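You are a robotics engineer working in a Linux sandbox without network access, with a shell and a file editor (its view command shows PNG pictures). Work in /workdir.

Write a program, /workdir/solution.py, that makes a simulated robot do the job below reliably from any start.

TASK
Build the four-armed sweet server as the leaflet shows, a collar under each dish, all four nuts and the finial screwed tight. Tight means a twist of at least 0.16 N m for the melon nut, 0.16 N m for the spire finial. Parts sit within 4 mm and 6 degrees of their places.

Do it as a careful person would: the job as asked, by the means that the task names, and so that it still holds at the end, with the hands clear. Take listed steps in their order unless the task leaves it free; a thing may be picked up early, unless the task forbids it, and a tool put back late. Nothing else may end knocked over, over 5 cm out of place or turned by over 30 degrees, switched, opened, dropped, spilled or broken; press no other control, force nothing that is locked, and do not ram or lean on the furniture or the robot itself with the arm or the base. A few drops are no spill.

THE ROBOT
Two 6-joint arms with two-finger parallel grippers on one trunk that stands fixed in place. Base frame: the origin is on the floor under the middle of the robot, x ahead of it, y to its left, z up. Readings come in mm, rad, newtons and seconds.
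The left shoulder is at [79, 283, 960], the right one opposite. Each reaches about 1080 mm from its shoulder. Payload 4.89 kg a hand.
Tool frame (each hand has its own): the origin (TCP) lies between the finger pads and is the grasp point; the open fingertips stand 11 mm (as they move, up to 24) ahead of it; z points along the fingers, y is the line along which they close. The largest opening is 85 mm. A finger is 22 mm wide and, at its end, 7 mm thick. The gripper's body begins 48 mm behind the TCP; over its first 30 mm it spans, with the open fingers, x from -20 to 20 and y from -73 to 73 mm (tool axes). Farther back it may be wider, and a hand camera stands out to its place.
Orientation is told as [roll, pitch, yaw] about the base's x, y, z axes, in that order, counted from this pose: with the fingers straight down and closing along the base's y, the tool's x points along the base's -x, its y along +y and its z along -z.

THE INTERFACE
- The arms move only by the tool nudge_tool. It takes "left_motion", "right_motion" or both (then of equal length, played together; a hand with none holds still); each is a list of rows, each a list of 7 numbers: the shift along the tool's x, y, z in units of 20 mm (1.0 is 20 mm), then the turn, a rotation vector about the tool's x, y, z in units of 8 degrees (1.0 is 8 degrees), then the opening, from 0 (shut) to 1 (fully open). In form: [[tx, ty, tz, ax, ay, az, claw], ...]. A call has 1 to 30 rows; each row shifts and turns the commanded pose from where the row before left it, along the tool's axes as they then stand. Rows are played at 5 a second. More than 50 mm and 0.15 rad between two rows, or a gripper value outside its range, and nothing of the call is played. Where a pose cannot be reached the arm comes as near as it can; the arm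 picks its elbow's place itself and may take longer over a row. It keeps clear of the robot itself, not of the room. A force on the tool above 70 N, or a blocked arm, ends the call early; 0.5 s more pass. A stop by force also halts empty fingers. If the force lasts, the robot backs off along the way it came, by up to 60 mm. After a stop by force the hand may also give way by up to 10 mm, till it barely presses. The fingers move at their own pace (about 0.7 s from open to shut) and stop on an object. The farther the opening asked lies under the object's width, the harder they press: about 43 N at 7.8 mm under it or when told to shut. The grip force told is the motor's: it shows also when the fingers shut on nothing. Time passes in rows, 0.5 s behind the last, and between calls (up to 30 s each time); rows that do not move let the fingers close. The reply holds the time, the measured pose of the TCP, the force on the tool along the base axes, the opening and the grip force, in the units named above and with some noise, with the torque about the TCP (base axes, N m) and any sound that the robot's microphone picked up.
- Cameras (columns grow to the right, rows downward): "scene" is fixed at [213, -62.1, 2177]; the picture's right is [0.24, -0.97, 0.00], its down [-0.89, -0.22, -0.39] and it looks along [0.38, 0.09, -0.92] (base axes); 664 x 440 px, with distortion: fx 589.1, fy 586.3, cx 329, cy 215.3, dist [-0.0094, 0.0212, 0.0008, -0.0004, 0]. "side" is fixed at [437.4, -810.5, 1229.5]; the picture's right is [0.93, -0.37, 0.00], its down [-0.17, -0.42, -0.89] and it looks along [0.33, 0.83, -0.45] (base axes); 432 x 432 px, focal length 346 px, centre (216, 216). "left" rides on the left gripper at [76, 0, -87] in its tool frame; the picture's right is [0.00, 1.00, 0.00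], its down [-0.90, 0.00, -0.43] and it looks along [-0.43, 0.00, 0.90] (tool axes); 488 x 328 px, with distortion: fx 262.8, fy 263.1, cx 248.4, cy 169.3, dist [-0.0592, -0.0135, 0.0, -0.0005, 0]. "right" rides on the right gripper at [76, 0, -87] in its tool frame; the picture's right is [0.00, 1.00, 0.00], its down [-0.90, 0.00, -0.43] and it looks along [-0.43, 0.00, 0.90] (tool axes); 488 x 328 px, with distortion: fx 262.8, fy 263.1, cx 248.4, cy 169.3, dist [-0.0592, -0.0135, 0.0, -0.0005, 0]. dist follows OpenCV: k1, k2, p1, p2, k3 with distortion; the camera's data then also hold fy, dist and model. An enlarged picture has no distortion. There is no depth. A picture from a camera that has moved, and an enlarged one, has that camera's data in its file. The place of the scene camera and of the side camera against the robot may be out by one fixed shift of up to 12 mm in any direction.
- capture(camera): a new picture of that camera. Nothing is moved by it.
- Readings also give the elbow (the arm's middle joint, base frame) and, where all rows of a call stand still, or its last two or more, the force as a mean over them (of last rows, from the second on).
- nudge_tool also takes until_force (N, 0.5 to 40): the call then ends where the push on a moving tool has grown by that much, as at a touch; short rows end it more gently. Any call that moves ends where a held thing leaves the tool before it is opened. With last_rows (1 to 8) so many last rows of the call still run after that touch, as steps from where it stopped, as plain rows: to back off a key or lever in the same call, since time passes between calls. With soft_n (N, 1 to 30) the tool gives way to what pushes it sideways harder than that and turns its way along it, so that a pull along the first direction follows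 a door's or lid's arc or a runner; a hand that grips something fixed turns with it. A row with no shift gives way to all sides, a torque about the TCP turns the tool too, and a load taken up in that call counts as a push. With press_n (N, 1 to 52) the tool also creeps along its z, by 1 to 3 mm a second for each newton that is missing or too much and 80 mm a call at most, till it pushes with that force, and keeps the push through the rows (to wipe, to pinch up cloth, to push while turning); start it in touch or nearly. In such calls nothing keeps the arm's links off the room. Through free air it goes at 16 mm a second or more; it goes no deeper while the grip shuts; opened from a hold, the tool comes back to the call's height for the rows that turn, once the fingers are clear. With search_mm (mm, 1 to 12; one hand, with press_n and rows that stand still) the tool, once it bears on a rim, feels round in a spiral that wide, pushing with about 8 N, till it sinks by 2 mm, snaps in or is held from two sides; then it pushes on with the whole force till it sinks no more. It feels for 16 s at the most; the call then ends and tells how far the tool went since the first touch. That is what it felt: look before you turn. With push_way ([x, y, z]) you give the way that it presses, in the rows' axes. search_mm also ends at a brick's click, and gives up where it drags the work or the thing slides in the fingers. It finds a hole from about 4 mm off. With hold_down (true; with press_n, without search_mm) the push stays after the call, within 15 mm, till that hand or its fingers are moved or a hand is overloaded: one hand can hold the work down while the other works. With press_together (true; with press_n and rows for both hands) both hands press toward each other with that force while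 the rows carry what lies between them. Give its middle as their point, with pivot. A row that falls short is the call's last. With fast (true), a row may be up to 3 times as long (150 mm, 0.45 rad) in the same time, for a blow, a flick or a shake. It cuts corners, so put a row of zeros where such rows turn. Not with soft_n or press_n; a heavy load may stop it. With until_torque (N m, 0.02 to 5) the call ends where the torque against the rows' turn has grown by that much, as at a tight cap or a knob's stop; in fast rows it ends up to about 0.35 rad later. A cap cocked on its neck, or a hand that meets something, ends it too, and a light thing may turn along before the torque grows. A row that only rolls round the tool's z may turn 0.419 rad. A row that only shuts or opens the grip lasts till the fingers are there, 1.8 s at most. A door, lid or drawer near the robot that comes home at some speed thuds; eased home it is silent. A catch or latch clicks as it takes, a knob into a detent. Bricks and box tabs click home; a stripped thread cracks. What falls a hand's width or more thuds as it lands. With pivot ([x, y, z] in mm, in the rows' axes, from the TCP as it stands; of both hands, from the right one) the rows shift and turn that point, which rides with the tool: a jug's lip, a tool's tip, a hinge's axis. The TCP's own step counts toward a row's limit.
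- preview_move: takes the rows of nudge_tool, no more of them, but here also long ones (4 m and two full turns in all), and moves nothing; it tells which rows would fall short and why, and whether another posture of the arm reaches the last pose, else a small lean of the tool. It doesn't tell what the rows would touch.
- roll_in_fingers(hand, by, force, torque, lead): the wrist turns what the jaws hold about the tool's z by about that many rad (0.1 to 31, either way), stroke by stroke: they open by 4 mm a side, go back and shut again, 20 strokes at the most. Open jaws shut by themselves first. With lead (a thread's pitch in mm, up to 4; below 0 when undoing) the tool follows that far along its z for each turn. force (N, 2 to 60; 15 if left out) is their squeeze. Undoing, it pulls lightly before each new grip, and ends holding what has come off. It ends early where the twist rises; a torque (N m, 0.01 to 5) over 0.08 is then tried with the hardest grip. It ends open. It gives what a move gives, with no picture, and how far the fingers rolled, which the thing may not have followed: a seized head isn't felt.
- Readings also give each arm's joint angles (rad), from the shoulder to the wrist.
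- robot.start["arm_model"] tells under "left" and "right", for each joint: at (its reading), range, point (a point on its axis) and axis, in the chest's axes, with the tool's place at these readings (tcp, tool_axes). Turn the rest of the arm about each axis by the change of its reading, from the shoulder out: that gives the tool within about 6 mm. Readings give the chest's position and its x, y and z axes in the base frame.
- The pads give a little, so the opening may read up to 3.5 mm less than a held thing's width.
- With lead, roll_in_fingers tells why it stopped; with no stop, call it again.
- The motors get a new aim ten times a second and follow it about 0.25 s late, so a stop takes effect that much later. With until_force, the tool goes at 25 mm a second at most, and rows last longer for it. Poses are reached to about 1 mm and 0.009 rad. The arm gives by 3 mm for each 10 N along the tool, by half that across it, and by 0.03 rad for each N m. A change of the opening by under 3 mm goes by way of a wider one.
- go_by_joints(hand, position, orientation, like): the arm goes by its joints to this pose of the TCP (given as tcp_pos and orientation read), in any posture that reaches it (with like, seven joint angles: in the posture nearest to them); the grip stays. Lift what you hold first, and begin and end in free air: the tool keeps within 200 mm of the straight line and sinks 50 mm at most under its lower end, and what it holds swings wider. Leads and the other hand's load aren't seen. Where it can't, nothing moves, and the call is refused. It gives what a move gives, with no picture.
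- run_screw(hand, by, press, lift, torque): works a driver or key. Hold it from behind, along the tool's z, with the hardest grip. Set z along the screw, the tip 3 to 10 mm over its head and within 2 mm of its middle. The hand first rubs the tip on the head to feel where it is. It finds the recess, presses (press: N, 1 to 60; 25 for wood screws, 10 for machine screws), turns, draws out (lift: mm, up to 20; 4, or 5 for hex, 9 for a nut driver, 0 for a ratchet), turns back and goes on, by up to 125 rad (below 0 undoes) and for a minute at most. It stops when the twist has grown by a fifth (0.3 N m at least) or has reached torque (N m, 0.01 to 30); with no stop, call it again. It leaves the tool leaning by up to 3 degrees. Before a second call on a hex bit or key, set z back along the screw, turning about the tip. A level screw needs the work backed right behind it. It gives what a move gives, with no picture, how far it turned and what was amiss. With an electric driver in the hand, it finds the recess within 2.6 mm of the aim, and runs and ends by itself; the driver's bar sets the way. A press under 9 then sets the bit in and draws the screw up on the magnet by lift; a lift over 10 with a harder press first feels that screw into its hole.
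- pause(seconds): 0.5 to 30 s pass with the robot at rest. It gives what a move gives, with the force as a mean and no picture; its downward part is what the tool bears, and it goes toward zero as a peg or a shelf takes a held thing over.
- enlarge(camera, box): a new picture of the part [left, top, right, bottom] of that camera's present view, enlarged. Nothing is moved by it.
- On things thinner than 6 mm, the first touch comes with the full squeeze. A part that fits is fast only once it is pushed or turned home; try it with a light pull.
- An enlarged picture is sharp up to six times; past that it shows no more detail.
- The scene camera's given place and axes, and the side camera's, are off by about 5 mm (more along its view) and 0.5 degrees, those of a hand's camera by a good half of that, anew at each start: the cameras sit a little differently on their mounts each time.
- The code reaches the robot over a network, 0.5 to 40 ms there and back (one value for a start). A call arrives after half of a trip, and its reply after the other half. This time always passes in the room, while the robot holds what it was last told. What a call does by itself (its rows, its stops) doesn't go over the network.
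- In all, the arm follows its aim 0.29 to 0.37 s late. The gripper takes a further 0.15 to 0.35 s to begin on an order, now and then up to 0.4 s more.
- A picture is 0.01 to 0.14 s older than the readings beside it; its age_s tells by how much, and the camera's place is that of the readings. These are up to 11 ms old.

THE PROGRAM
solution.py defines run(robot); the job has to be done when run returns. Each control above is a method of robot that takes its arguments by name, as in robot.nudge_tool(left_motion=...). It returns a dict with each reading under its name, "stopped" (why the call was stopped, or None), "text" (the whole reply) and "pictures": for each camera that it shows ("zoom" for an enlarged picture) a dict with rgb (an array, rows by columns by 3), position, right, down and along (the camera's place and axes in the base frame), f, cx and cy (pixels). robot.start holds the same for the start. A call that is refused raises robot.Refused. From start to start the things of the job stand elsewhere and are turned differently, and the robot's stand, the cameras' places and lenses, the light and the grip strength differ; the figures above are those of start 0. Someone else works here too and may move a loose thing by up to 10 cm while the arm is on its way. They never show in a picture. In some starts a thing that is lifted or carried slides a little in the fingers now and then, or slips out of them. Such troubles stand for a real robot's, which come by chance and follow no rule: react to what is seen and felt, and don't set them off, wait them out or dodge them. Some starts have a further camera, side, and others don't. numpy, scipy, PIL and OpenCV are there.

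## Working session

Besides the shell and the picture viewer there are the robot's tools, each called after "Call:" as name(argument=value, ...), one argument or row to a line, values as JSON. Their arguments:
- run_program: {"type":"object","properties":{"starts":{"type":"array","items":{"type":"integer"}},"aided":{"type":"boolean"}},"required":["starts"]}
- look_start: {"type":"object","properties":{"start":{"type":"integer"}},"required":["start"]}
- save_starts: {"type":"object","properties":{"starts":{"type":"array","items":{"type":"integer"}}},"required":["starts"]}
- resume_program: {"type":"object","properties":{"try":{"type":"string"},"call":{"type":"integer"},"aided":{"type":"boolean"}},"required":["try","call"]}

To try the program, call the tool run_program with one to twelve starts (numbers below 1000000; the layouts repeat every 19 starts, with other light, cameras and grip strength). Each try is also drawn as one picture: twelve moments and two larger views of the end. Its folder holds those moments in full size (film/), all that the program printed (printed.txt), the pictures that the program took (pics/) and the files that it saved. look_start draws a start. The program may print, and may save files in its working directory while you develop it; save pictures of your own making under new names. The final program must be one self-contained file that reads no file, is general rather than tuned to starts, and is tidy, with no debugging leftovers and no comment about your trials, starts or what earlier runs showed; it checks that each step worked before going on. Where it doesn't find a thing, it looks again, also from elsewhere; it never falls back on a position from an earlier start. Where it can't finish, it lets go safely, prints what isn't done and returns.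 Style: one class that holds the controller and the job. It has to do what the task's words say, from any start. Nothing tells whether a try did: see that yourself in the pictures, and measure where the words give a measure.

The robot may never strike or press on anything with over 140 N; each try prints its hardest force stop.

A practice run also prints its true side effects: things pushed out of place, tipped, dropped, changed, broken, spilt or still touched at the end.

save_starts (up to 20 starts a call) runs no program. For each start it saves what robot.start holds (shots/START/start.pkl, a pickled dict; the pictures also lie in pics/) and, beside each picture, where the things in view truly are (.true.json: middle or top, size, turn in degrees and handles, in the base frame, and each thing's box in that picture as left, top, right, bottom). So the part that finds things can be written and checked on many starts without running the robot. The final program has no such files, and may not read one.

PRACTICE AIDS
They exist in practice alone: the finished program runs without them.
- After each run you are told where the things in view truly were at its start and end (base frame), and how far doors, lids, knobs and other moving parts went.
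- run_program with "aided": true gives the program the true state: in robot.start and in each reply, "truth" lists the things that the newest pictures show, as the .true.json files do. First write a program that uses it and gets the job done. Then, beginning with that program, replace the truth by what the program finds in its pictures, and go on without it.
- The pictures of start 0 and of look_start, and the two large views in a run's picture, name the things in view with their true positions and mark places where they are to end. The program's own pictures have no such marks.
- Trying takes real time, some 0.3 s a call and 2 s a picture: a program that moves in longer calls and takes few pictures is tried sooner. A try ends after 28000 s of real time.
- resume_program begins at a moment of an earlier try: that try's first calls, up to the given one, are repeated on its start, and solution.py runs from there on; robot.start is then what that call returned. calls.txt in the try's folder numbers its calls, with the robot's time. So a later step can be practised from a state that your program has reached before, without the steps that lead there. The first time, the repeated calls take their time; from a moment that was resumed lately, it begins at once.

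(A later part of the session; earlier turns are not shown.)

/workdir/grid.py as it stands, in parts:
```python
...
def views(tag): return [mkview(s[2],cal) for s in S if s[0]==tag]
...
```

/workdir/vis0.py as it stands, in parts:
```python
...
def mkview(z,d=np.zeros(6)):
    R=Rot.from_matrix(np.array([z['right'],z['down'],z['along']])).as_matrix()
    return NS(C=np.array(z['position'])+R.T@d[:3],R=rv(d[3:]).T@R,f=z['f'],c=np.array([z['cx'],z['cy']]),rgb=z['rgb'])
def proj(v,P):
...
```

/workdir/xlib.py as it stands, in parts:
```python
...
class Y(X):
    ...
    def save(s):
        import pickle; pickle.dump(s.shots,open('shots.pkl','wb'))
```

View /workdir/pics/g1.png

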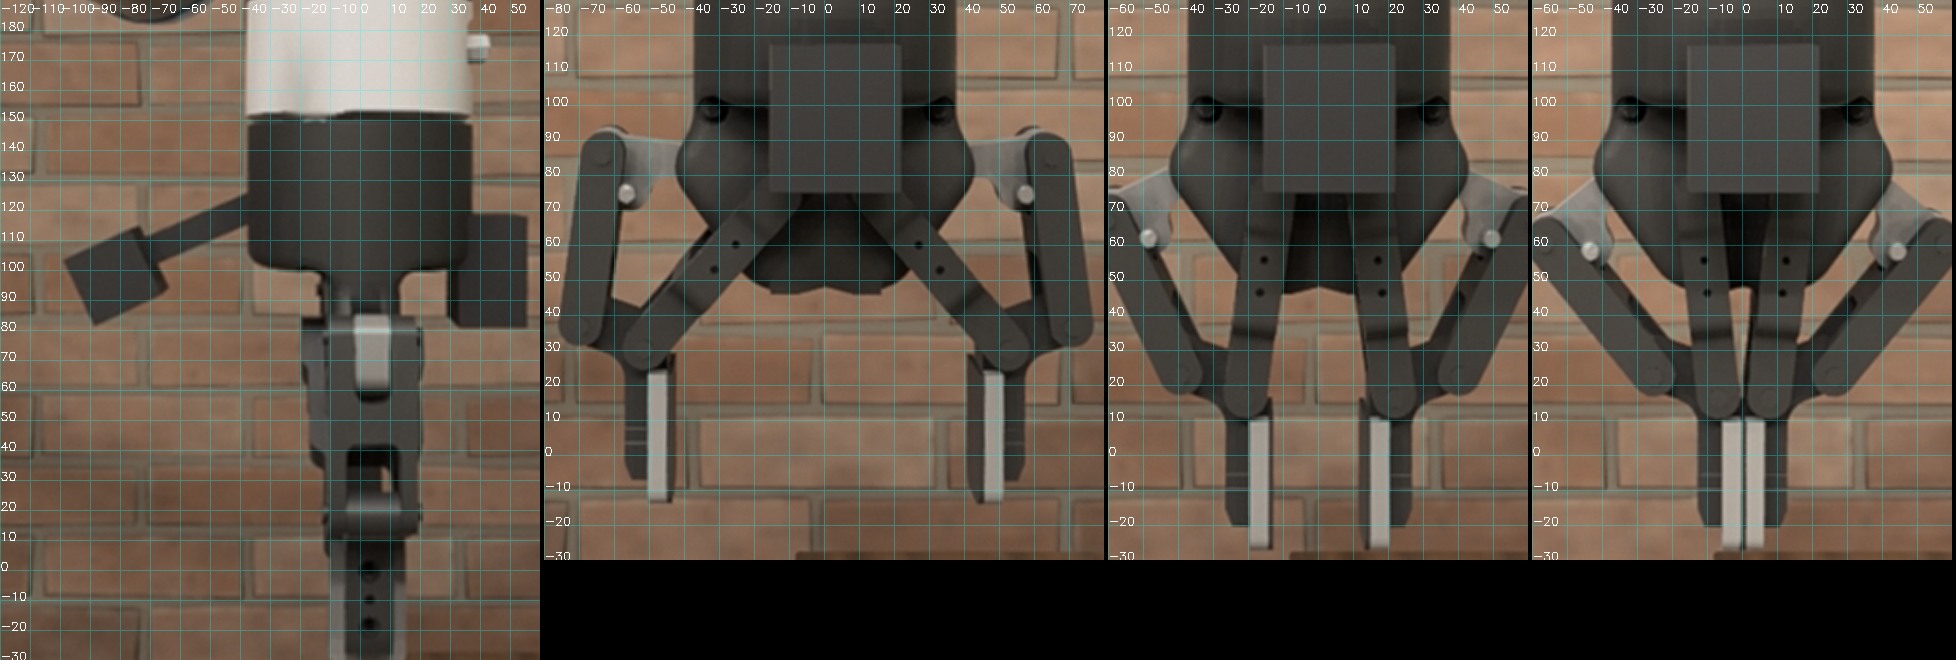

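View /workdir/pics/g2.png

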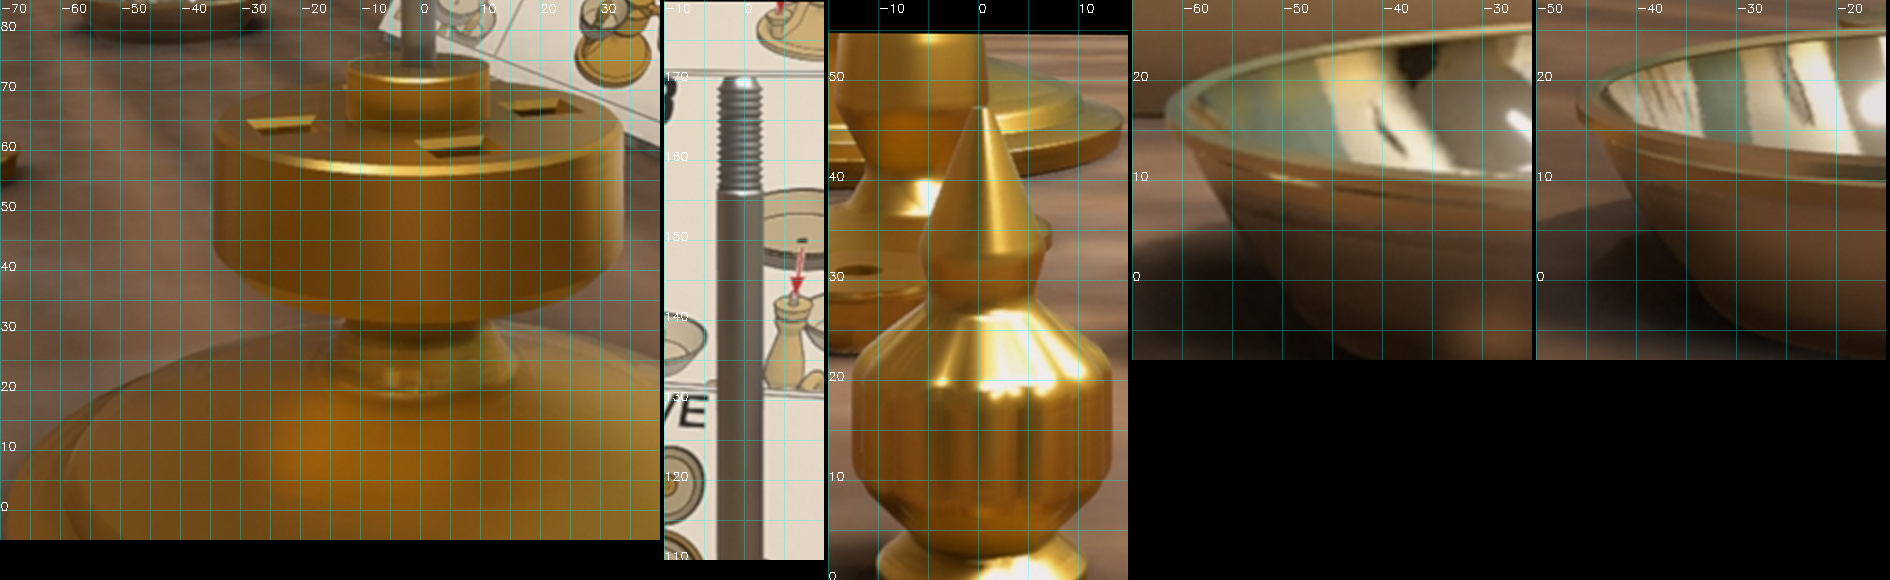

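```bash
cd /workdir; mkdir -p src
cat > src/a_geometry.py <<'EOF'
"""Builds the four-armed sweet server.

Lengths are in mm and angles in rad. A pose is a 4 x 4 matrix. A part's frame has its origin
under the middle of its foot (for a scroll arm: of its peg), with z up.
"""
from itertools import product
from types import SimpleNamespace as Record

import cv2
import numpy as np
from numpy.linalg import inv, norm
from scipy.optimize import least_squares
from scipy.spatial.transform import Rotation

X, Y, Z = np.eye(3)
DEG = np.pi / 180


# ---------------------------------------------------------------- poses

def unit(v):
    return v / norm(v, axis=-1, keepdims=True)


def frame(at=(0, 0, 0), turn=None):
    """A pose from a place and a rotation, the latter as a matrix or a rotation vector."""
    pose = np.eye(4)
    pose[:3, 3] = at
    if turn is not None:
        pose[:3, :3] = turn if np.ndim(turn) == 2 else cv2.Rodrigues(np.array(turn, float))[0]
    return pose


def carried(pose, points):
    return points @ pose[:3, :3].T + pose[:3, 3]


def shifted(pose, by):
    return frame(by) @ pose


def turn_of(matrix):
    return Rotation.from_matrix(matrix[:3, :3]).as_rotvec()


def tilt_of(pose):
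    return np.arccos(np.clip(pose[2, 2], -1, 1))


def heading(v):
    return np.arctan2(v[1], v[0])


def level(angle):
    return np.array([np.cos(angle), np.sin(angle), 0.0])


def apart(a, b):
    """The level distance between two poses."""
    return norm(a[:2, 3] - b[:2, 3])


def between(a, b, share):
    turn = turn_of(b[:3, :3] @ a[:3, :3].T) * share
    return frame(a[:3, 3] + share * (b[:3, 3] - a[:3, 3]), frame(turn=turn)[:3, :3] @ a[:3, :3])


# ---------------------------------------------------------------- the parts

def ring(radius, z, x=0.0, count=60):
    a = np.arange(count) * 2 * np.pi / count
    return np.c_[x + radius * np.cos(a), radius * np.sin(a), np.full(count, z)]


def lathe(profile, x=0.0):
    """Convex pieces of a turned body, from its (radius, height) profile."""
    return [np.r_[ring(*low, x), ring(*high, x)] for low, high in zip(profile, profile[1:])]


def block(xs, ys, zs):
    return np.array(list(product(xs, ys, zs)), float)


def tube(path, radius):
    ball = np.vstack([ring(radius * np.cos(a), radius * np.sin(a), count=20)
                      for a in np.linspace(-1.5, 1.5, 11)])
    knots = [np.array([x, 0, z]) for x, z in path]
    return [np.r_[ball + a, ball + b] for a, b in zip(knots, knots[1:])]


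def oblong(xs, ys, z):
    return block(xs, ys, [z])[[0, 2, 3, 1]]


def skin(pieces, pitch=4.0):
    """Points over the surface of convex pieces, for checks of room."""
    points = []
    for piece in pieces:
        low, high = (piece[:, None], piece[None]) if len(piece) == 8 else np.split(piece, 2)
        steps = int(norm(high - low, axis=-1).max() / pitch) + 2
        points += [(low + (high - low) * t).reshape(-1, 3) for t in np.linspace(0, 1, steps)]
    points = np.vstack(points)
    return points[np.unique(np.round(points / pitch), axis=0, return_index=True)[1]]


def shape(pieces, creases=()):
    """Convex pieces give a body's outline; creases are closed edges seen from above."""
    return Record(pieces=pieces, creases=list(creases), skin=skin(pieces))


def pin(foot, tip, x=0.0):
    return lathe([(2.9, foot), (2.9, tip - 1.6), (2.1, tip)], x)


def dish(radius, floor):
    return shape(lathe([(floor, 0), (radius - 1.2, 17.5), (radius, 18.2), (radius, 19.6)]),
                 [ring(radius, 19.6), ring(radius - 2, 19.6), ring(BORE, DISH_FLOOR)])


BORE = 3.55
DISH_FLOOR = 1.6
COLLAR_HEIGHT = 9.7
COLUMN_HEIGHT = 74.5
HUB_TOP, BOSS_TOP, ROD_TOP = 65.0, 74.0, 170.7
SOCKET_RADIUS = 21.0
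PEG_LENGTH, ARM_SPAN, CUP_TOP, STUD_TOP = 20.0, 93.0, 28.0, 49.5
SOCKETS = [frame(turn=Z * k * np.pi / 2) @ frame((SOCKET_RADIUS, 0, HUB_TOP - PEG_LENGTH))
           for k in range(4)]

SHAPES = {
    "base": shape(
        lathe([(67, 0), (67, 4), (58, 6), (57, 10), (17, 25), (12, 33), (12, 37), (30, 38.5),
               (34, 42), (34, HUB_TOP - 1), (33, HUB_TOP), (12, HUB_TOP), (12, BOSS_TOP)])
        + pin(BOSS_TOP, ROD_TOP),
        [ring(33.5, HUB_TOP), ring(11.7, BOSS_TOP)]
        + [carried(s, oblong((-5.8, 5.8), (-5.8, 5.8), PEG_LENGTH)) for s in SOCKETS]),
    "arm": shape(
        [block((-4.8, 4.8), (-4.8, 4.8), (0.5, PEG_LENGTH)),
         block((-7, 14), (-6.8, 6.8), (PEG_LENGTH, 28))]
        + tube([(14, 26), (24, 30.8), (29, 31.3), (34, 29.8), (38, 26.3), (55, 6.3), (59, 3.6),
                (64, 2.9), (87, 2.9), (91.5, 4.7), (ARM_SPAN, 9), (ARM_SPAN, 17)], 4.8)
        + lathe([(5, 17), (11.5, 24.5), (11.5, CUP_TOP)], ARM_SPAN) + pin(CUP_TOP, STUD_TOP, ARM_SPAN),
        [ring(11.5, CUP_TOP, ARM_SPAN)]),
    "column": shape(
        lathe([(26, 0), (26, 2.5), (12, 5), (8.7, 13), (14.2, 25), (13.3, 37), (7.7, 61),
               (11.5, 69), (11.5, COLUMN_HEIGHT)]),
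        [ring(11.5, COLUMN_HEIGHT), ring(BORE, COLUMN_HEIGHT)]),
    "collar": shape(
        lathe([(10.5, 0), (12.5, 2), (12.8, 7), (14.05, 8.7), (14.05, COLLAR_HEIGHT)]),
        [ring(14.05, COLLAR_HEIGHT), ring(BORE, COLLAR_HEIGHT)]),
    "small dish": dish(45.0, 32.0),
    "large dish": dish(60.0, 49.0),
    "nut": shape(lathe([(9, 0), (9, 2), (7, 4), (12.4, 9), (12.4, 18.5), (10.5, 21.3), (3.5, 26.3)])),
    "finial": shape(lathe([(10.5, 0), (10.5, 2.5), (7.2, 5.5), (13, 12), (13, 21), (5.5, 28.5),
                           (6.3, 33.5), (0.6, 47.3)])),
}
EOF
cat > src/b_vision.py <<'EOF'


# ---------------------------------------------------------------- pictures

def project(view, points):
    q = carried(inv(view.pose), points)
    return view.centre + view.f * q[..., :2] / np.maximum(q[..., 2:], 1.0)


def on_plane(view, pixels, z):
    """Where the rays through these pixels meet the level z."""
    flat = (np.asarray(pixels, float) - view.centre) / view.f
    rays = np.concatenate([flat, np.ones_like(flat[..., :1])], -1) @ view.pose[:3, :3].T
    return view.pose[:3, 3] + rays * (z - view.pose[2, 3]) / np.minimum(rays[..., 2:], -1e-3)


def scale_at(view, point):
    """Pixels to the mm."""
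    return view.f / max(carried(inv(view.pose), point)[2], 1.0)


def in_picture(view, pixels, margin=2):
    size = np.array(view.rgb.shape[1::-1])
    return ((pixels >= margin) & (pixels <= size - 1 - margin)).all(-1)


def tones(rgb, blur=0.9):
    """Brightness and two hues on a log scale, so that exposure and colour cast drop out."""
    r, g, b = cv2.split(np.log(cv2.GaussianBlur(rgb.astype(np.float32), (0, 0), blur) + 14))
    return cv2.merge([(r + g + b) / 3, 1.5 * (r - g), 1.5 * (g - b)])


def sample(image, pixels):
    pixels = np.asarray(pixels, np.float32)
    return cv2.remap(image, pixels[..., 0], pixels[..., 1], cv2.INTER_LINEAR,
                     borderMode=cv2.BORDER_REPLICATE)


def paint(mask, pixels):
    hull = cv2.convexHull(np.round(np.clip(pixels, -3e4, 3e4) * 16).astype(np.int32))
    cv2.fillConvexPoly(mask, hull, 1, shift=4)


def shadow(view, pieces, pose):
    """The pixels that a body covers."""
    mask = np.zeros(view.rgb.shape[:2], np.uint8)
    for piece in pieces:
        paint(mask, project(view, carried(pose, piece)))
    return mask


def covered(mask, pixels):
    column, row = np.clip(np.round(pixels), 0, np.array(mask.shape[::-1]) - 1).astype(int).T
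    return mask[row, column] > 0


def along_loop(loop, pixels, spacing):
    """Evenly spaced points of a closed line, with its direction at each."""
    run = np.r_[0, np.cumsum(norm(np.roll(pixels, -1, 0) - pixels, axis=1) + 1e-9)]
    marks = np.linspace(0, run[-1], int(np.clip(run[-1] / spacing, 8, 400)), endpoint=False)
    side = np.searchsorted(run, marks, "right") - 1
    step = (np.roll(loop, -1, 0) - loop)[side]
    return loop[side] + step * ((marks - run[side]) / np.diff(run)[side])[:, None], unit(step + 1e-9)


def traced(view, pose, points, ways):
    """The pixels of edge points and the edge's normals in the picture."""
    pixels = project(view, carried(pose, points))
    along = unit(project(view, carried(pose, points + 0.01 * ways)) - pixels + 1e-12)
    return pixels, np.c_[along[:, 1], -along[:, 0]]


def outline(view, body, pose, spacing=5):
    """The body's edges that show in a view, as points and directions in its own frame."""
    mask, edges = shadow(view, body.pieces, pose), []
    for piece in body.pieces:
        pixels = project(view, carried(pose, piece))
        hull = cv2.convexHull(pixels.astype(np.float32), returnPoints=False)[:, 0]
        points, ways = along_loop(piece[hull], pixels[hull], spacing)
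        pixels, normals = traced(view, pose, points, ways)
        free = ~covered(mask, pixels + 1.8 * normals)
        edges.append(np.c_[points, ways][free])
    eye = carried(inv(pose), view.pose[:3, 3])
    for crease in body.creases:
        if eye[2] > crease[0, 2] + 5:
            points, ways = along_loop(crease, project(view, carried(pose, crease)), spacing)
            above = [p for p in body.pieces if p[:, 2].min() >= crease[0, 2] - 0.1]
            hidden = covered(shadow(view, above, pose), project(view, carried(pose, points)))
            edges.append(np.c_[points, ways][~hidden | (crease[0, 2] == DISH_FLOOR)])
    edges = np.vstack(edges)
    pixels = project(view, carried(pose, edges[:, :3]))
    edges = edges[in_picture(view, pixels, 4) & ~covered(view.hidden, pixels)]
    return edges[:, :3], edges[:, 3:]


def nearest_edges(view, pixels, normals, reach):
    """For each pixel, the offset of the best edge along its normal, and that edge's strength."""
    offsets = np.arange(-reach - 1, reach + 1.01, 0.5)
    profile = sample(view.tones, pixels[:, None] + normals[:, None] * offsets[:, None])
    slope, offsets = norm(profile[:, 2:] - profile[:, :-2], axis=2), offsets[1:-1]
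    inner = slope[:, 1:-1]
    peaks = (inner >= slope[:, :-2]) & (inner >= slope[:, 2:])
    merit = peaks * np.sqrt(inner) * np.exp(-0.7 * (offsets[1:-1] / reach) ** 2)
    rows, best = np.arange(len(pixels)), merit.argmax(1) + 1
    low, top, high = (slope[rows, best + k] for k in (-1, 0, 1))
    fine = np.clip(0.25 * (low - high) / np.minimum(low - 2 * top + high, -1e-6), -0.25, 0.25)
    return offsets[best] + fine, np.clip(top / 0.06 - 0.25, 0, 1) * (merit.max(1) > 0)


def edge_maps(view, cell, count=12):
    """For each direction, how clear an edge across it lies in each cell of the picture."""
    dx, dy = (cv2.Sobel(view.tones, cv2.CV_32F, *d, scale=0.125) for d in ((1, 0), (0, 1)))
    xx, xy, yy = (dx * dx).sum(2), (dx * dy).sum(2), (dy * dy).sum(2)
    clear = np.clip(np.sqrt(xx + yy) / 0.07 - 0.2, 0, 1)
    double = np.arctan2(2 * xy, xx - yy)
    maps = []
    for a in np.arange(count) * 2 * np.pi / count:
        one = clear * np.maximum(np.cos(double - a), 0) ** 4
        one = cv2.GaussianBlur(cv2.dilate(one.astype(np.float32), np.ones((cell, cell))), (0, 0), 0.5 * cell)
        maps.append(one[::cell, ::cell])
    return np.array(maps)


def best_shift(view, maps, cell, body, pose, reach):
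    """Slides the body's edges over the picture: the best score and the pose that goes with it."""
    points, ways = outline(view, body, pose, spacing=max(5, 2 * cell))
    if len(points) < 12:
        return 0.0, pose
    pixels, normals = traced(view, pose, points, ways)
    kinds = np.round(np.arctan2(normals[:, 1], normals[:, 0]) / np.pi * len(maps)).astype(int) % len(maps)
    middle = carried(pose, points.mean(0))
    n = int(np.ceil(reach * scale_at(view, middle) / cell))
    padded = np.pad(maps, ((0, 0), (n, n + 1), (n, n + 1)))
    total = sum(padded[k, v:v + 2 * n + 1, u:u + 2 * n + 1]
                for k, (u, v) in zip(kinds, np.round(pixels / cell).astype(int))) / len(points)
    row, column = np.unravel_index(total.argmax(), total.shape)
    moved = on_plane(view, project(view, middle) + cell * np.array([column - n, row - n]), middle[2])
    return total.max(), shifted(pose, moved - middle)


def fit(views, body, pose, spread, search=0.0, variants=(), about=(0, 0, 0), reaches=(1.6, 1.0, 0.6, 0.5)):
    """Fits a body's edges to the views. Gives its pose and the share of the edges that were found.

    spread holds how far the pose may be out along and round the base axes, turning about the body's
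    point `about`. With search, the pose and its variants are first slid that far over the first view.
    """
    prior, spread = pose, np.maximum(spread, 1e-6)
    if search:
        cell = max(1, round(0.5 * scale_at(views[0], pose[:3, 3])))
        maps = edge_maps(views[0], cell)
        pose = max((best_shift(views[0], maps, cell, body, p, search) for p in (pose, *variants)),
                   key=lambda tried: tried[0])[1]
    pivot = frame(about)
    for reach in reaches:
        centre = carried(pose, np.array(about, float))
        rows, misses, weights, hits = [], [], [], []
        for view in views:
            points, ways = outline(view, body, pose)
            if len(points) < 12:
                continue
            pixels, normals = traced(view, pose, points, ways)
            scale = scale_at(view, centre)
            offsets, strength = nearest_edges(view, pixels, normals, max(reach * scale, 2.0))
            world = carried(pose, points)
            pull = np.stack([((project(view, world + 0.01 * axis) - pixels) * normals).sum(1)
                             for axis in (X, Y, Z)], 1) * 100 / scale
            rows.append(np.c_[pull, np.cross(world - centre, pull)])
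            misses.append(offsets / scale)
            weights.append(strength)
            hits.append(strength * (np.abs(offsets) < max(0.35 * scale, 1.2)))
        if not rows:
            return pose, 0.0
        rows, misses, weights = np.vstack(rows), np.concatenate(misses), np.concatenate(weights)
        drift = np.r_[(pose @ pivot - prior @ pivot)[:3, 3], turn_of(pose[:3, :3] @ prior[:3, :3].T)]
        step = np.zeros(6)
        for _ in range(8):
            trust = weights / (1 + ((misses - rows @ step) / (0.35 * reach)) ** 2) / 0.5 ** 2
            step = np.linalg.solve((rows.T * trust) @ rows + np.diag(spread ** -2),
                                   (rows.T * trust) @ misses - drift / spread ** 2)
        pose = frame(centre + step[:3], step[3:]) @ frame(-centre) @ pose
    return pose, float(np.concatenate(hits).mean())
EOF
cat > build.py <<'EOF'
import glob
open('/workdir/server.py','w').write(''.join(open(f).read() for f in sorted(glob.glob('/workdir/src/*.py'))))
EOF
cat > dbg.py <<'EOF'
import pickle,json,glob
from server import *
from PIL import Image
np.set_printoptions(precision=2,suppress=True,linewidth=200)
def mkview(z,d=np.zeros(6)):
    R=Rotation.from_matrix(np.array([z['right'],z['down'],z['along']]).T).as_matrix()
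    return Record(pose=frame(z['position'],R)@frame(d[:3],d[3:]),f=z['f'],centre=np.array([z['cx'],z['cy']]),rgb=z['rgb'],tones=tones(z['rgb']),hidden=np.zeros(z['rgb'].shape[:2],np.uint8))
def overlay(v,items,text='',sc=1):
    im=cv2.resize(np.ascontiguousarray(v.rgb),None,fx=sc,fy=sc,interpolation=cv2.INTER_CUBIC)
    for k,(body,pose) in enumerate(items):
        for u in project(v,carried(pose,outline(v,body,pose)[0])):
            cv2.circle(im,tuple(int(round(c*16)) for c in (u+.5)*sc-.5),12,[(255,0,255),(0,255,255),(0,0,255)][k%3],-1,cv2.LINE_AA,4)
    cv2.putText(im,text,(3,14),0,.45,(0,255,0))
    return im
def sheet(ims,out,cols=4,sc=1):
    h=max(i.shape[0] for i in ims);w=max(i.shape[1] for i in ims)
    o=np.zeros((h*((len(ims)+cols-1)//cols),w*cols,3),np.uint8)
    for k,i in enumerate(ims): o[k//cols*h:k//cols*h+i.shape[0],k%cols*w:k%cols*w+i.shape[1]]=i
    if sc!=1: o=cv2.resize(o,None,fx=sc,fy=sc,interpolation=cv2.INTER_AREA)
    Image.fromarray(o).save(out)
EOF
cat > t_geo.py <<'EOF'
from dbg import *
import time
cal=np.load('cal1.npy')
S={f:pickle.load(open(f'runs/{f}_start0/shots.pkl','rb')) for f in('004','006','008')}
def V(f,tag): return [mkview(s[2],cal) for s in S[f] if s[0]==tag]
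sets={'nut':(V('006','fin'),frame((715,-60.5,740))),'finial':(V('008','fin')+V('006','nut'),frame((627.9,-17.8,740))),
'column':(V('006','col')+V('004','col'),frame((792.5,-5.4,740))),'arm':(V('006','arm')[::-1],frame((600,-111,740),Z*104*DEG)@frame((-48.7,0,0),Y*-1*DEG)),
'base':(V('004','base')[1:]+V('006','base')[::-1]+V('008','rod'),frame((909.4,13.3,740),Z*-93*DEG)),'large dish':(V('004','dishL')[::-1]+V('006','dishL'),frame((697,-349,740))),
'small dish':(V('006','dishS')[1:],frame((690,115,740)))}
if __name__=='__main__':
  ims=[]
  for k,(vs,p) in sets.items():
    t=time.time();p,q=fit(vs,SHAPES[k],p,[5,5,.001,1e-4,1e-4,1e-4] if k!='arm' and k!='base' else [5,5,.3 if k=='arm' else .001,.01*(k=='arm'),.01*(k=='arm'),.1],search=4)
    print(k,p[:3,3],turn_of(p)/DEG,round(q,2),round(time.time()-t,2))
    ims+=[overlay(v,[(SHAPES[k],p)],k) for v in vs[:3 if k in('arm','base','large dish') else 2 if k!='finial' else 1]]
  sheet(ims,'pics/m.png')
EOF
python3 build.py; python3 t_geo.py
```

```text
nut [713.76 -61.31 740.  ] [0. 0. 0.] 0.63 0.08
finial [627.05 -18.12 740.  ] [0. 0. 0.] 0.78 0.09
column [792.18  -5.3  740.  ] [-0. -0.  0.] 0.66 0.09
arm [ 611.75 -158.22  740.18] [  0.88  -0.4  104.4 ] 0.62 0.13
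base [909.65  13.97 740.  ] [  0.    -0.   -91.98] 0.55 0.17
large dish [ 695.82 -348.69  740.  ] [ 0. -0. -0.] 0.58 0.1
small dish [689.78 115.32 740.  ] [0. 0. 0.] 0.73 0.07
```

View /workdir/pics/m.png

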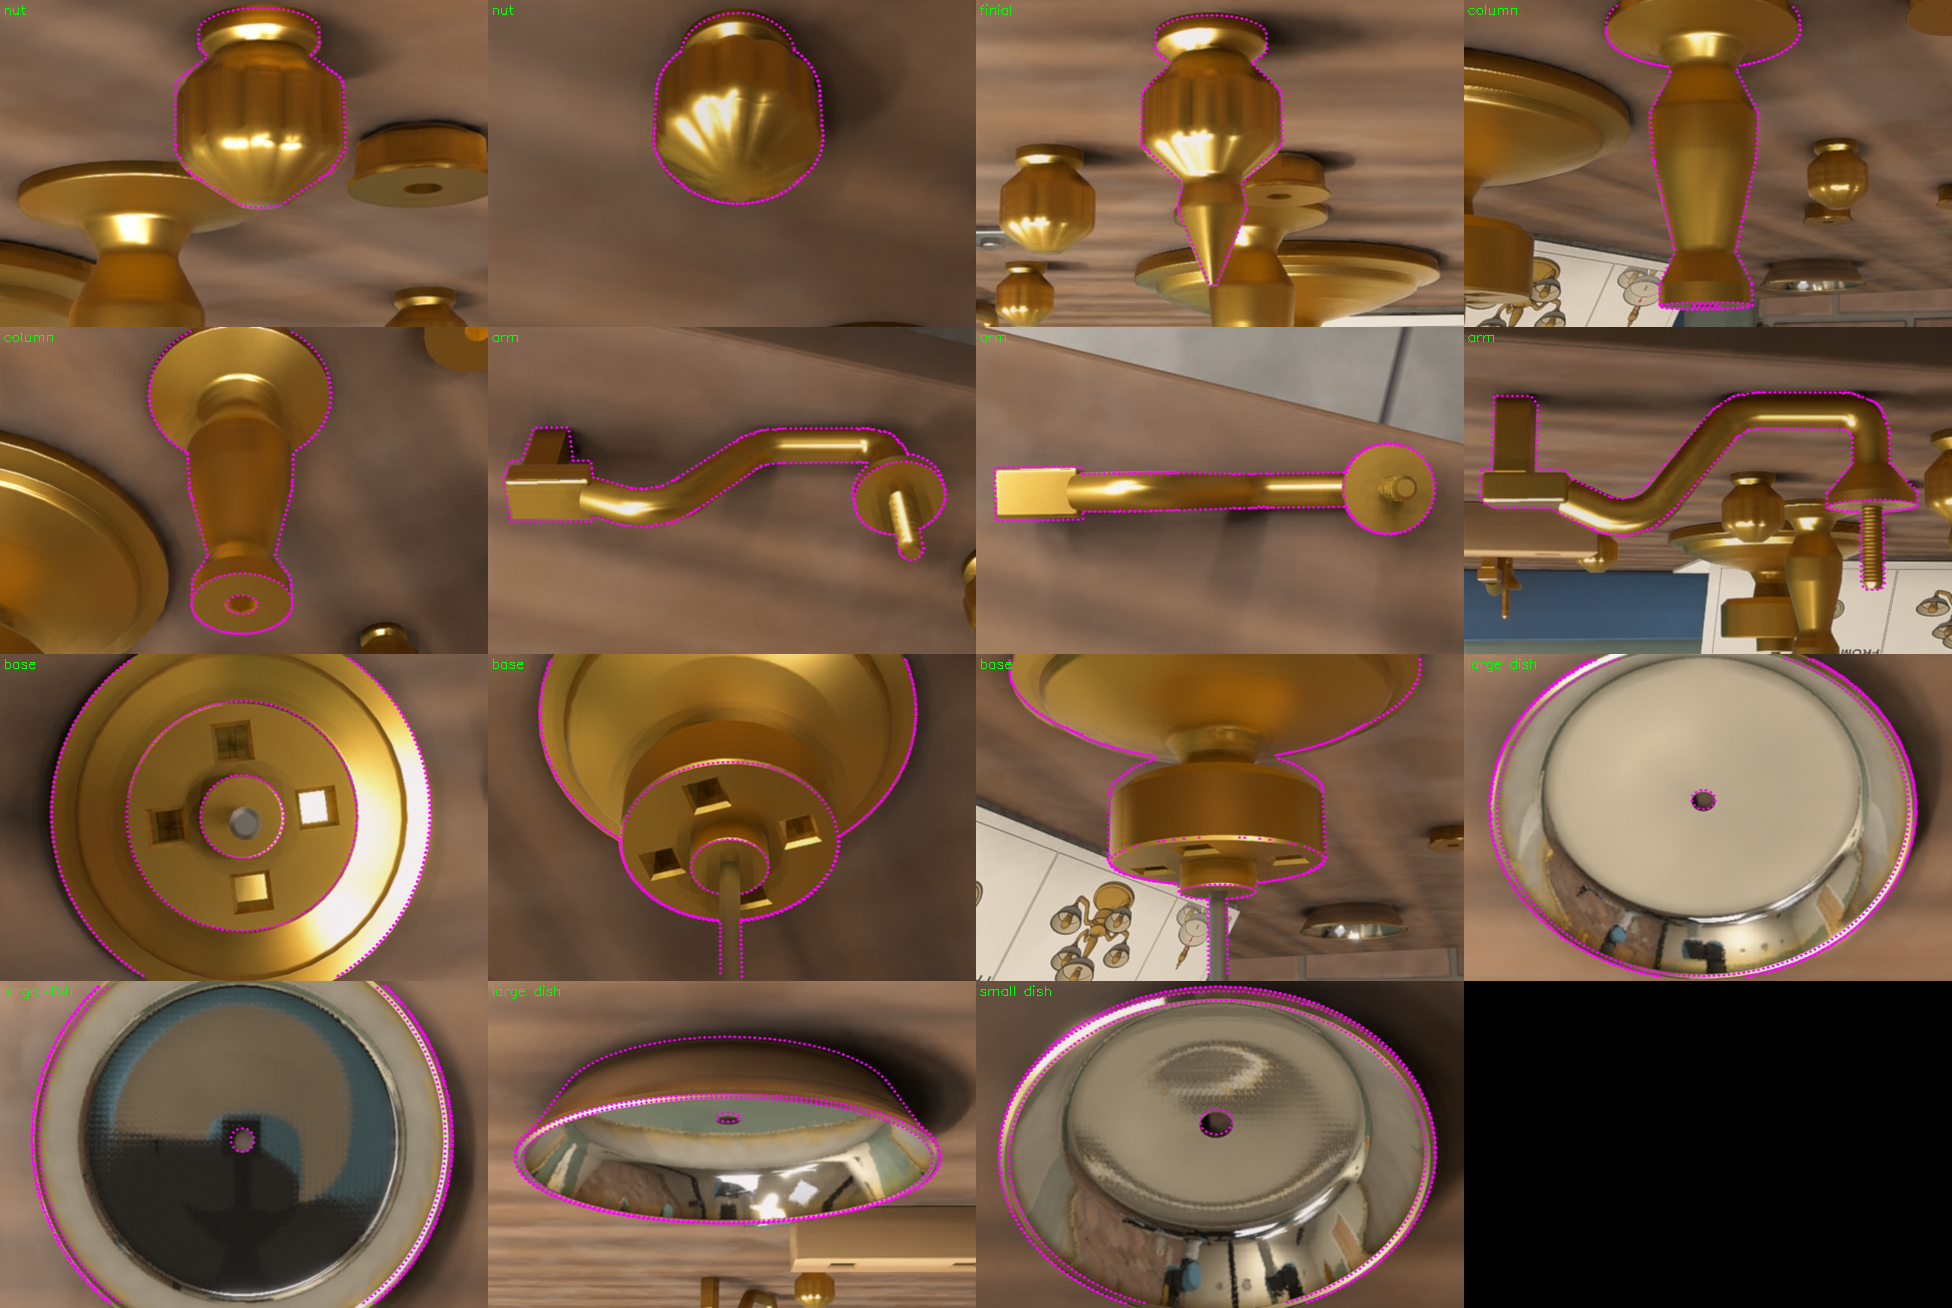

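```bash
cd /workdir; python3 - <<'EOF'
s=open('src/b_vision.py').read()
s=s.replace("""            above = [p for p in body.pieces if p[:, 2].min() >= crease[0, 2] - 0.1]
""","""            above = [p for p in body.pieces if not body.hollow
                     and p[:, 2].min() > crease[0, 2] - 0.1 and p[:, 2].max() > crease[0, 2] + 0.1]
""").replace("[~hidden | (crease[0, 2] == DISH_FLOOR)]","[~hidden]")
open('src/b_vision.py','w').write(s)
s=open('src/a_geometry.py').read()
s=s.replace("def shape(pieces, creases=()):","def shape(pieces, creases=(), hollow=False):").replace("creases=list(creases), skin","creases=list(creases), hollow=hollow, skin").replace("ring(BORE, DISH_FLOOR)])","ring(BORE, DISH_FLOOR)], hollow=True)")
open('src/a_geometry.py','w').write(s)
EOF
python3 build.py
cat > t_dim.py <<'EOF'
from t_geo import *
from scipy.spatial import cKDTree
def sh(p,c=(),h=False): return Record(pieces=p,creases=list(c),hollow=h)
def tune(name,vs,pose,build,th,free,sig=.7):
    th0=np.array(th,float);x=np.zeros(len(th)+len(free))
    def get(x):
        d=np.zeros(6);d[free]=x[len(th):];d[3:]*=.02
        return build(*(th0+x[:len(th)])),frame(pose[:3,3]+d[:3],d[3:])@frame(turn=pose[:3,:3])
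    for reach in (1.2,.8,.6):
        b,p=get(x);obs=[]
        for v in vs:
            px,n=traced(v,p,*outline(v,b,p,3));sc=scale_at(v,p[:3,3]);o,s=nearest_edges(v,px,n,max(2,reach*sc));obs.append(((px+n*o[:,None])[s>.5],n[s>.5],sc))
        def res(x):
            b,p=get(x);out=[]
            for v,(q,m,sc) in zip(vs,obs):
                px,n=traced(v,p,*outline(v,b,p,2));i=cKDTree(np.c_[px,n*6]).query(np.c_[q,m*6])[1]
                out.append(((q-px[i])*n[i]).sum(1)/sc)
            return np.concatenate(out)
        for it in range(2):
            r=res(x);Jm=np.array([(res(x+.15*e)-res(x-.15*e))/.3 for e in np.eye(len(x))]).T;Jm[np.abs(Jm)>2.5]=0
            w=1/(1+(r/(.3*reach))**2)/.5**2;P=np.diag(np.r_[np.full(len(th),sig**-2),np.full(len(free),.01)])
            x=x-np.linalg.solve((Jm.T*w)@Jm+P,(Jm.T*w)@r+P@x)
    b,p=get(x);print(name,np.round(th0+x[:len(th)],2).tolist(),p[:3,3],turn_of(p)/DEG,'med',np.median(np.abs(res(x))).round(3))
    return [overlay(v,[(b,p)],name) for v in vs]
pairs=lambda a:list(zip(a[::2],a[1::2]))
def F(k,yaw=0): 
    vs,p=sets[k];return vs,fit(vs,SHAPES[k],p,[5,5,.001,1e-4,1e-4,1e-4+yaw],search=4)[0]
ims=[]
tune('nut',*F('nut'),lambda *a:sh(lathe([(a[0],0),(a[0],a[1]),(7,4),(a[2],a[3]),(a[2],a[4]),*pairs(a[5:])])),[9,2,12.4,9,18.5,10.5,21.3,3.5,26.3],[0,1])
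tune('finial',*F('finial'),lambda *a:sh(lathe([(a[0],0),(a[0],a[1]),(7.2,5.5),(a[2],a[3]),(a[2],a[4]),*pairs(a[5:])])),[10.5,2.5,13,12,21,5.5,28.5,6.3,33.5,.6,47.3],[0,1])
tune('column',*F('column'),lambda *a:sh(lathe([(a[0],0),(a[0],a[1]),(12,5),(8.7,13),*pairs(a[2:8]),(a[8],a[9]),(a[8],a[10])]),[ring(a[8],a[10]),ring(a[11],a[10])]),[26,2.5,14.2,25,13.3,37,7.7,61,11.5,69,74.5,3.55],[0,1])
tune('collar',V('006','collar2')+V('006','collar')[:5]+V('004','collar')[:4],frame((724.3,.15,740)),lambda *a:sh(lathe([(a[0],0),*pairs(a[1:5]),(a[5],a[6]),(a[5],a[7])]),[ring(a[5],a[7]),ring(a[8],a[7])]),[10.5,12.5,2,12.8,7,14.05,8.7,9.7,3.55],[0,1])
D=lambda *a:sh(lathe([(a[0],0),(a[1]-1.2,a[2]-2.1),(a[1],a[2]-1.4),(a[1],a[2])]),[ring(a[1],a[2]),ring(a[3],a[2]),ring(a[4],a[5])],True)
ims+=tune('dishL',*F('large dish'),D,[49,60,19.6,58,3.55,1.6],[0,1])[:1]
ims+=tune('dishS',*F('small dish'),lambda *a:D(a[0],a[1],19.6,a[2],a[3],a[4]),[32,45,43,3.55,1.6],[0,1])
def B(*a): return sh(lathe([(a[0],0),(a[0],a[1]),(58,6),(57,10),(17,25),(12,33),(12,37),(30,38.5),(a[2],42),(a[2],a[3]-1),(a[2]-1,a[3]),(12,a[3]),(12,a[4])])+pin(a[4],a[5]),[ring(a[6],a[3]),ring(a[7],a[4])]+[carried(frame(turn=Z*k*np.pi/2),oblong((a[8]-a[9],a[8]+a[9]),(-a[9],a[9]),a[3])) for k in range(4)])
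ims+=tune('base',*F('base',.1),B,[67,4,34,65,74,170.7,33.5,11.7,21,5.8],[0,1,5])[:2]
def A(*a): return sh([block((-a[0],a[0]),(-a[0],a[0]),(0.5,20)),block((a[1],a[2]),(-a[3],a[3]),(a[4],a[5]))]+tube([(14,26),(24,30.8+a[10]),(29,31.3+a[10]),(34,29.8+a[10]),(38+a[12],26.3),(55+a[12],6.3),(59,3.6+a[11]),(64,2.9+a[11]),(87,2.9+a[11]),(91.5,4.7+a[11]),(a[6],9),(a[6],17)],a[13])+lathe([(5,17),(a[7],a[8]-3.5),(a[7],a[8])],a[6])+pin(a[8],a[9],a[6]),[ring(a[7],a[8],a[6])])
vs,p=F('arm',.1)
ims+=tune('arm',vs+V('004','arm'),p,A,[4.8,-7,14,6.8,20,28,93,11.5,28,49.5,0,0,0,4.8],[0,1,5])[:2]
sheet(ims,'pics/m.png',3,1)
EOF
python3 t_dim.py
```

```text
nut [9.04, 2.54, 12.23, 10.36, 19.45, 11.03, 21.39, 3.84, 26.7] [713.22 -61.66 740.  ] [0. 0. 0.] med 0.096
finial [10.66, 2.25, 12.69, 12.1, 21.55, 5.52, 28.76, 6.23, 33.48, 0.81, 47.44] [627.07 -18.14 740.  ] [0. 0. 0.] med 0.126
column [25.94, 2.25, 14.04, 25.62, 13.28, 36.87, 7.14, 61.33, 11.5, 69.91, 74.32, 3.3] [792.34  -5.29 740.  ] [-0. -0.  0.] med 0.176
collar [10.77, 12.19, 1.78, 12.74, 7.09, 14.09, 9.07, 9.58, 3.58] [724.3    0.14 740.  ] [0. 0. 0.] med 0.095
dishL [47.89, 60.01, 19.38, 57.48, 3.52, 2.47] [ 695.87 -348.71  740.  ] [ 0. -0. -0.] med 0.194
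dishS [32.0, 44.95, 42.88, 3.51, 2.67] [689.71 115.31 740.  ] [0. 0. 0.] med 0.131
base [67.21, 5.34, 33.86, 65.43, 73.87, 170.41, 33.19, 11.92, 21.07, 5.79] [909.56  13.98 740.  ] [  0.    -0.   -92.54] med 0.161
arm [4.3, -6.5, 14.37, 6.1, 20.94, 28.47, 92.94, 11.46, 28.0, 49.04, 0.26, -0.49, 0.35, 4.63] [ 611.67 -158.15  740.  ] [  0.91  -0.71 104.31] med 0.133
```

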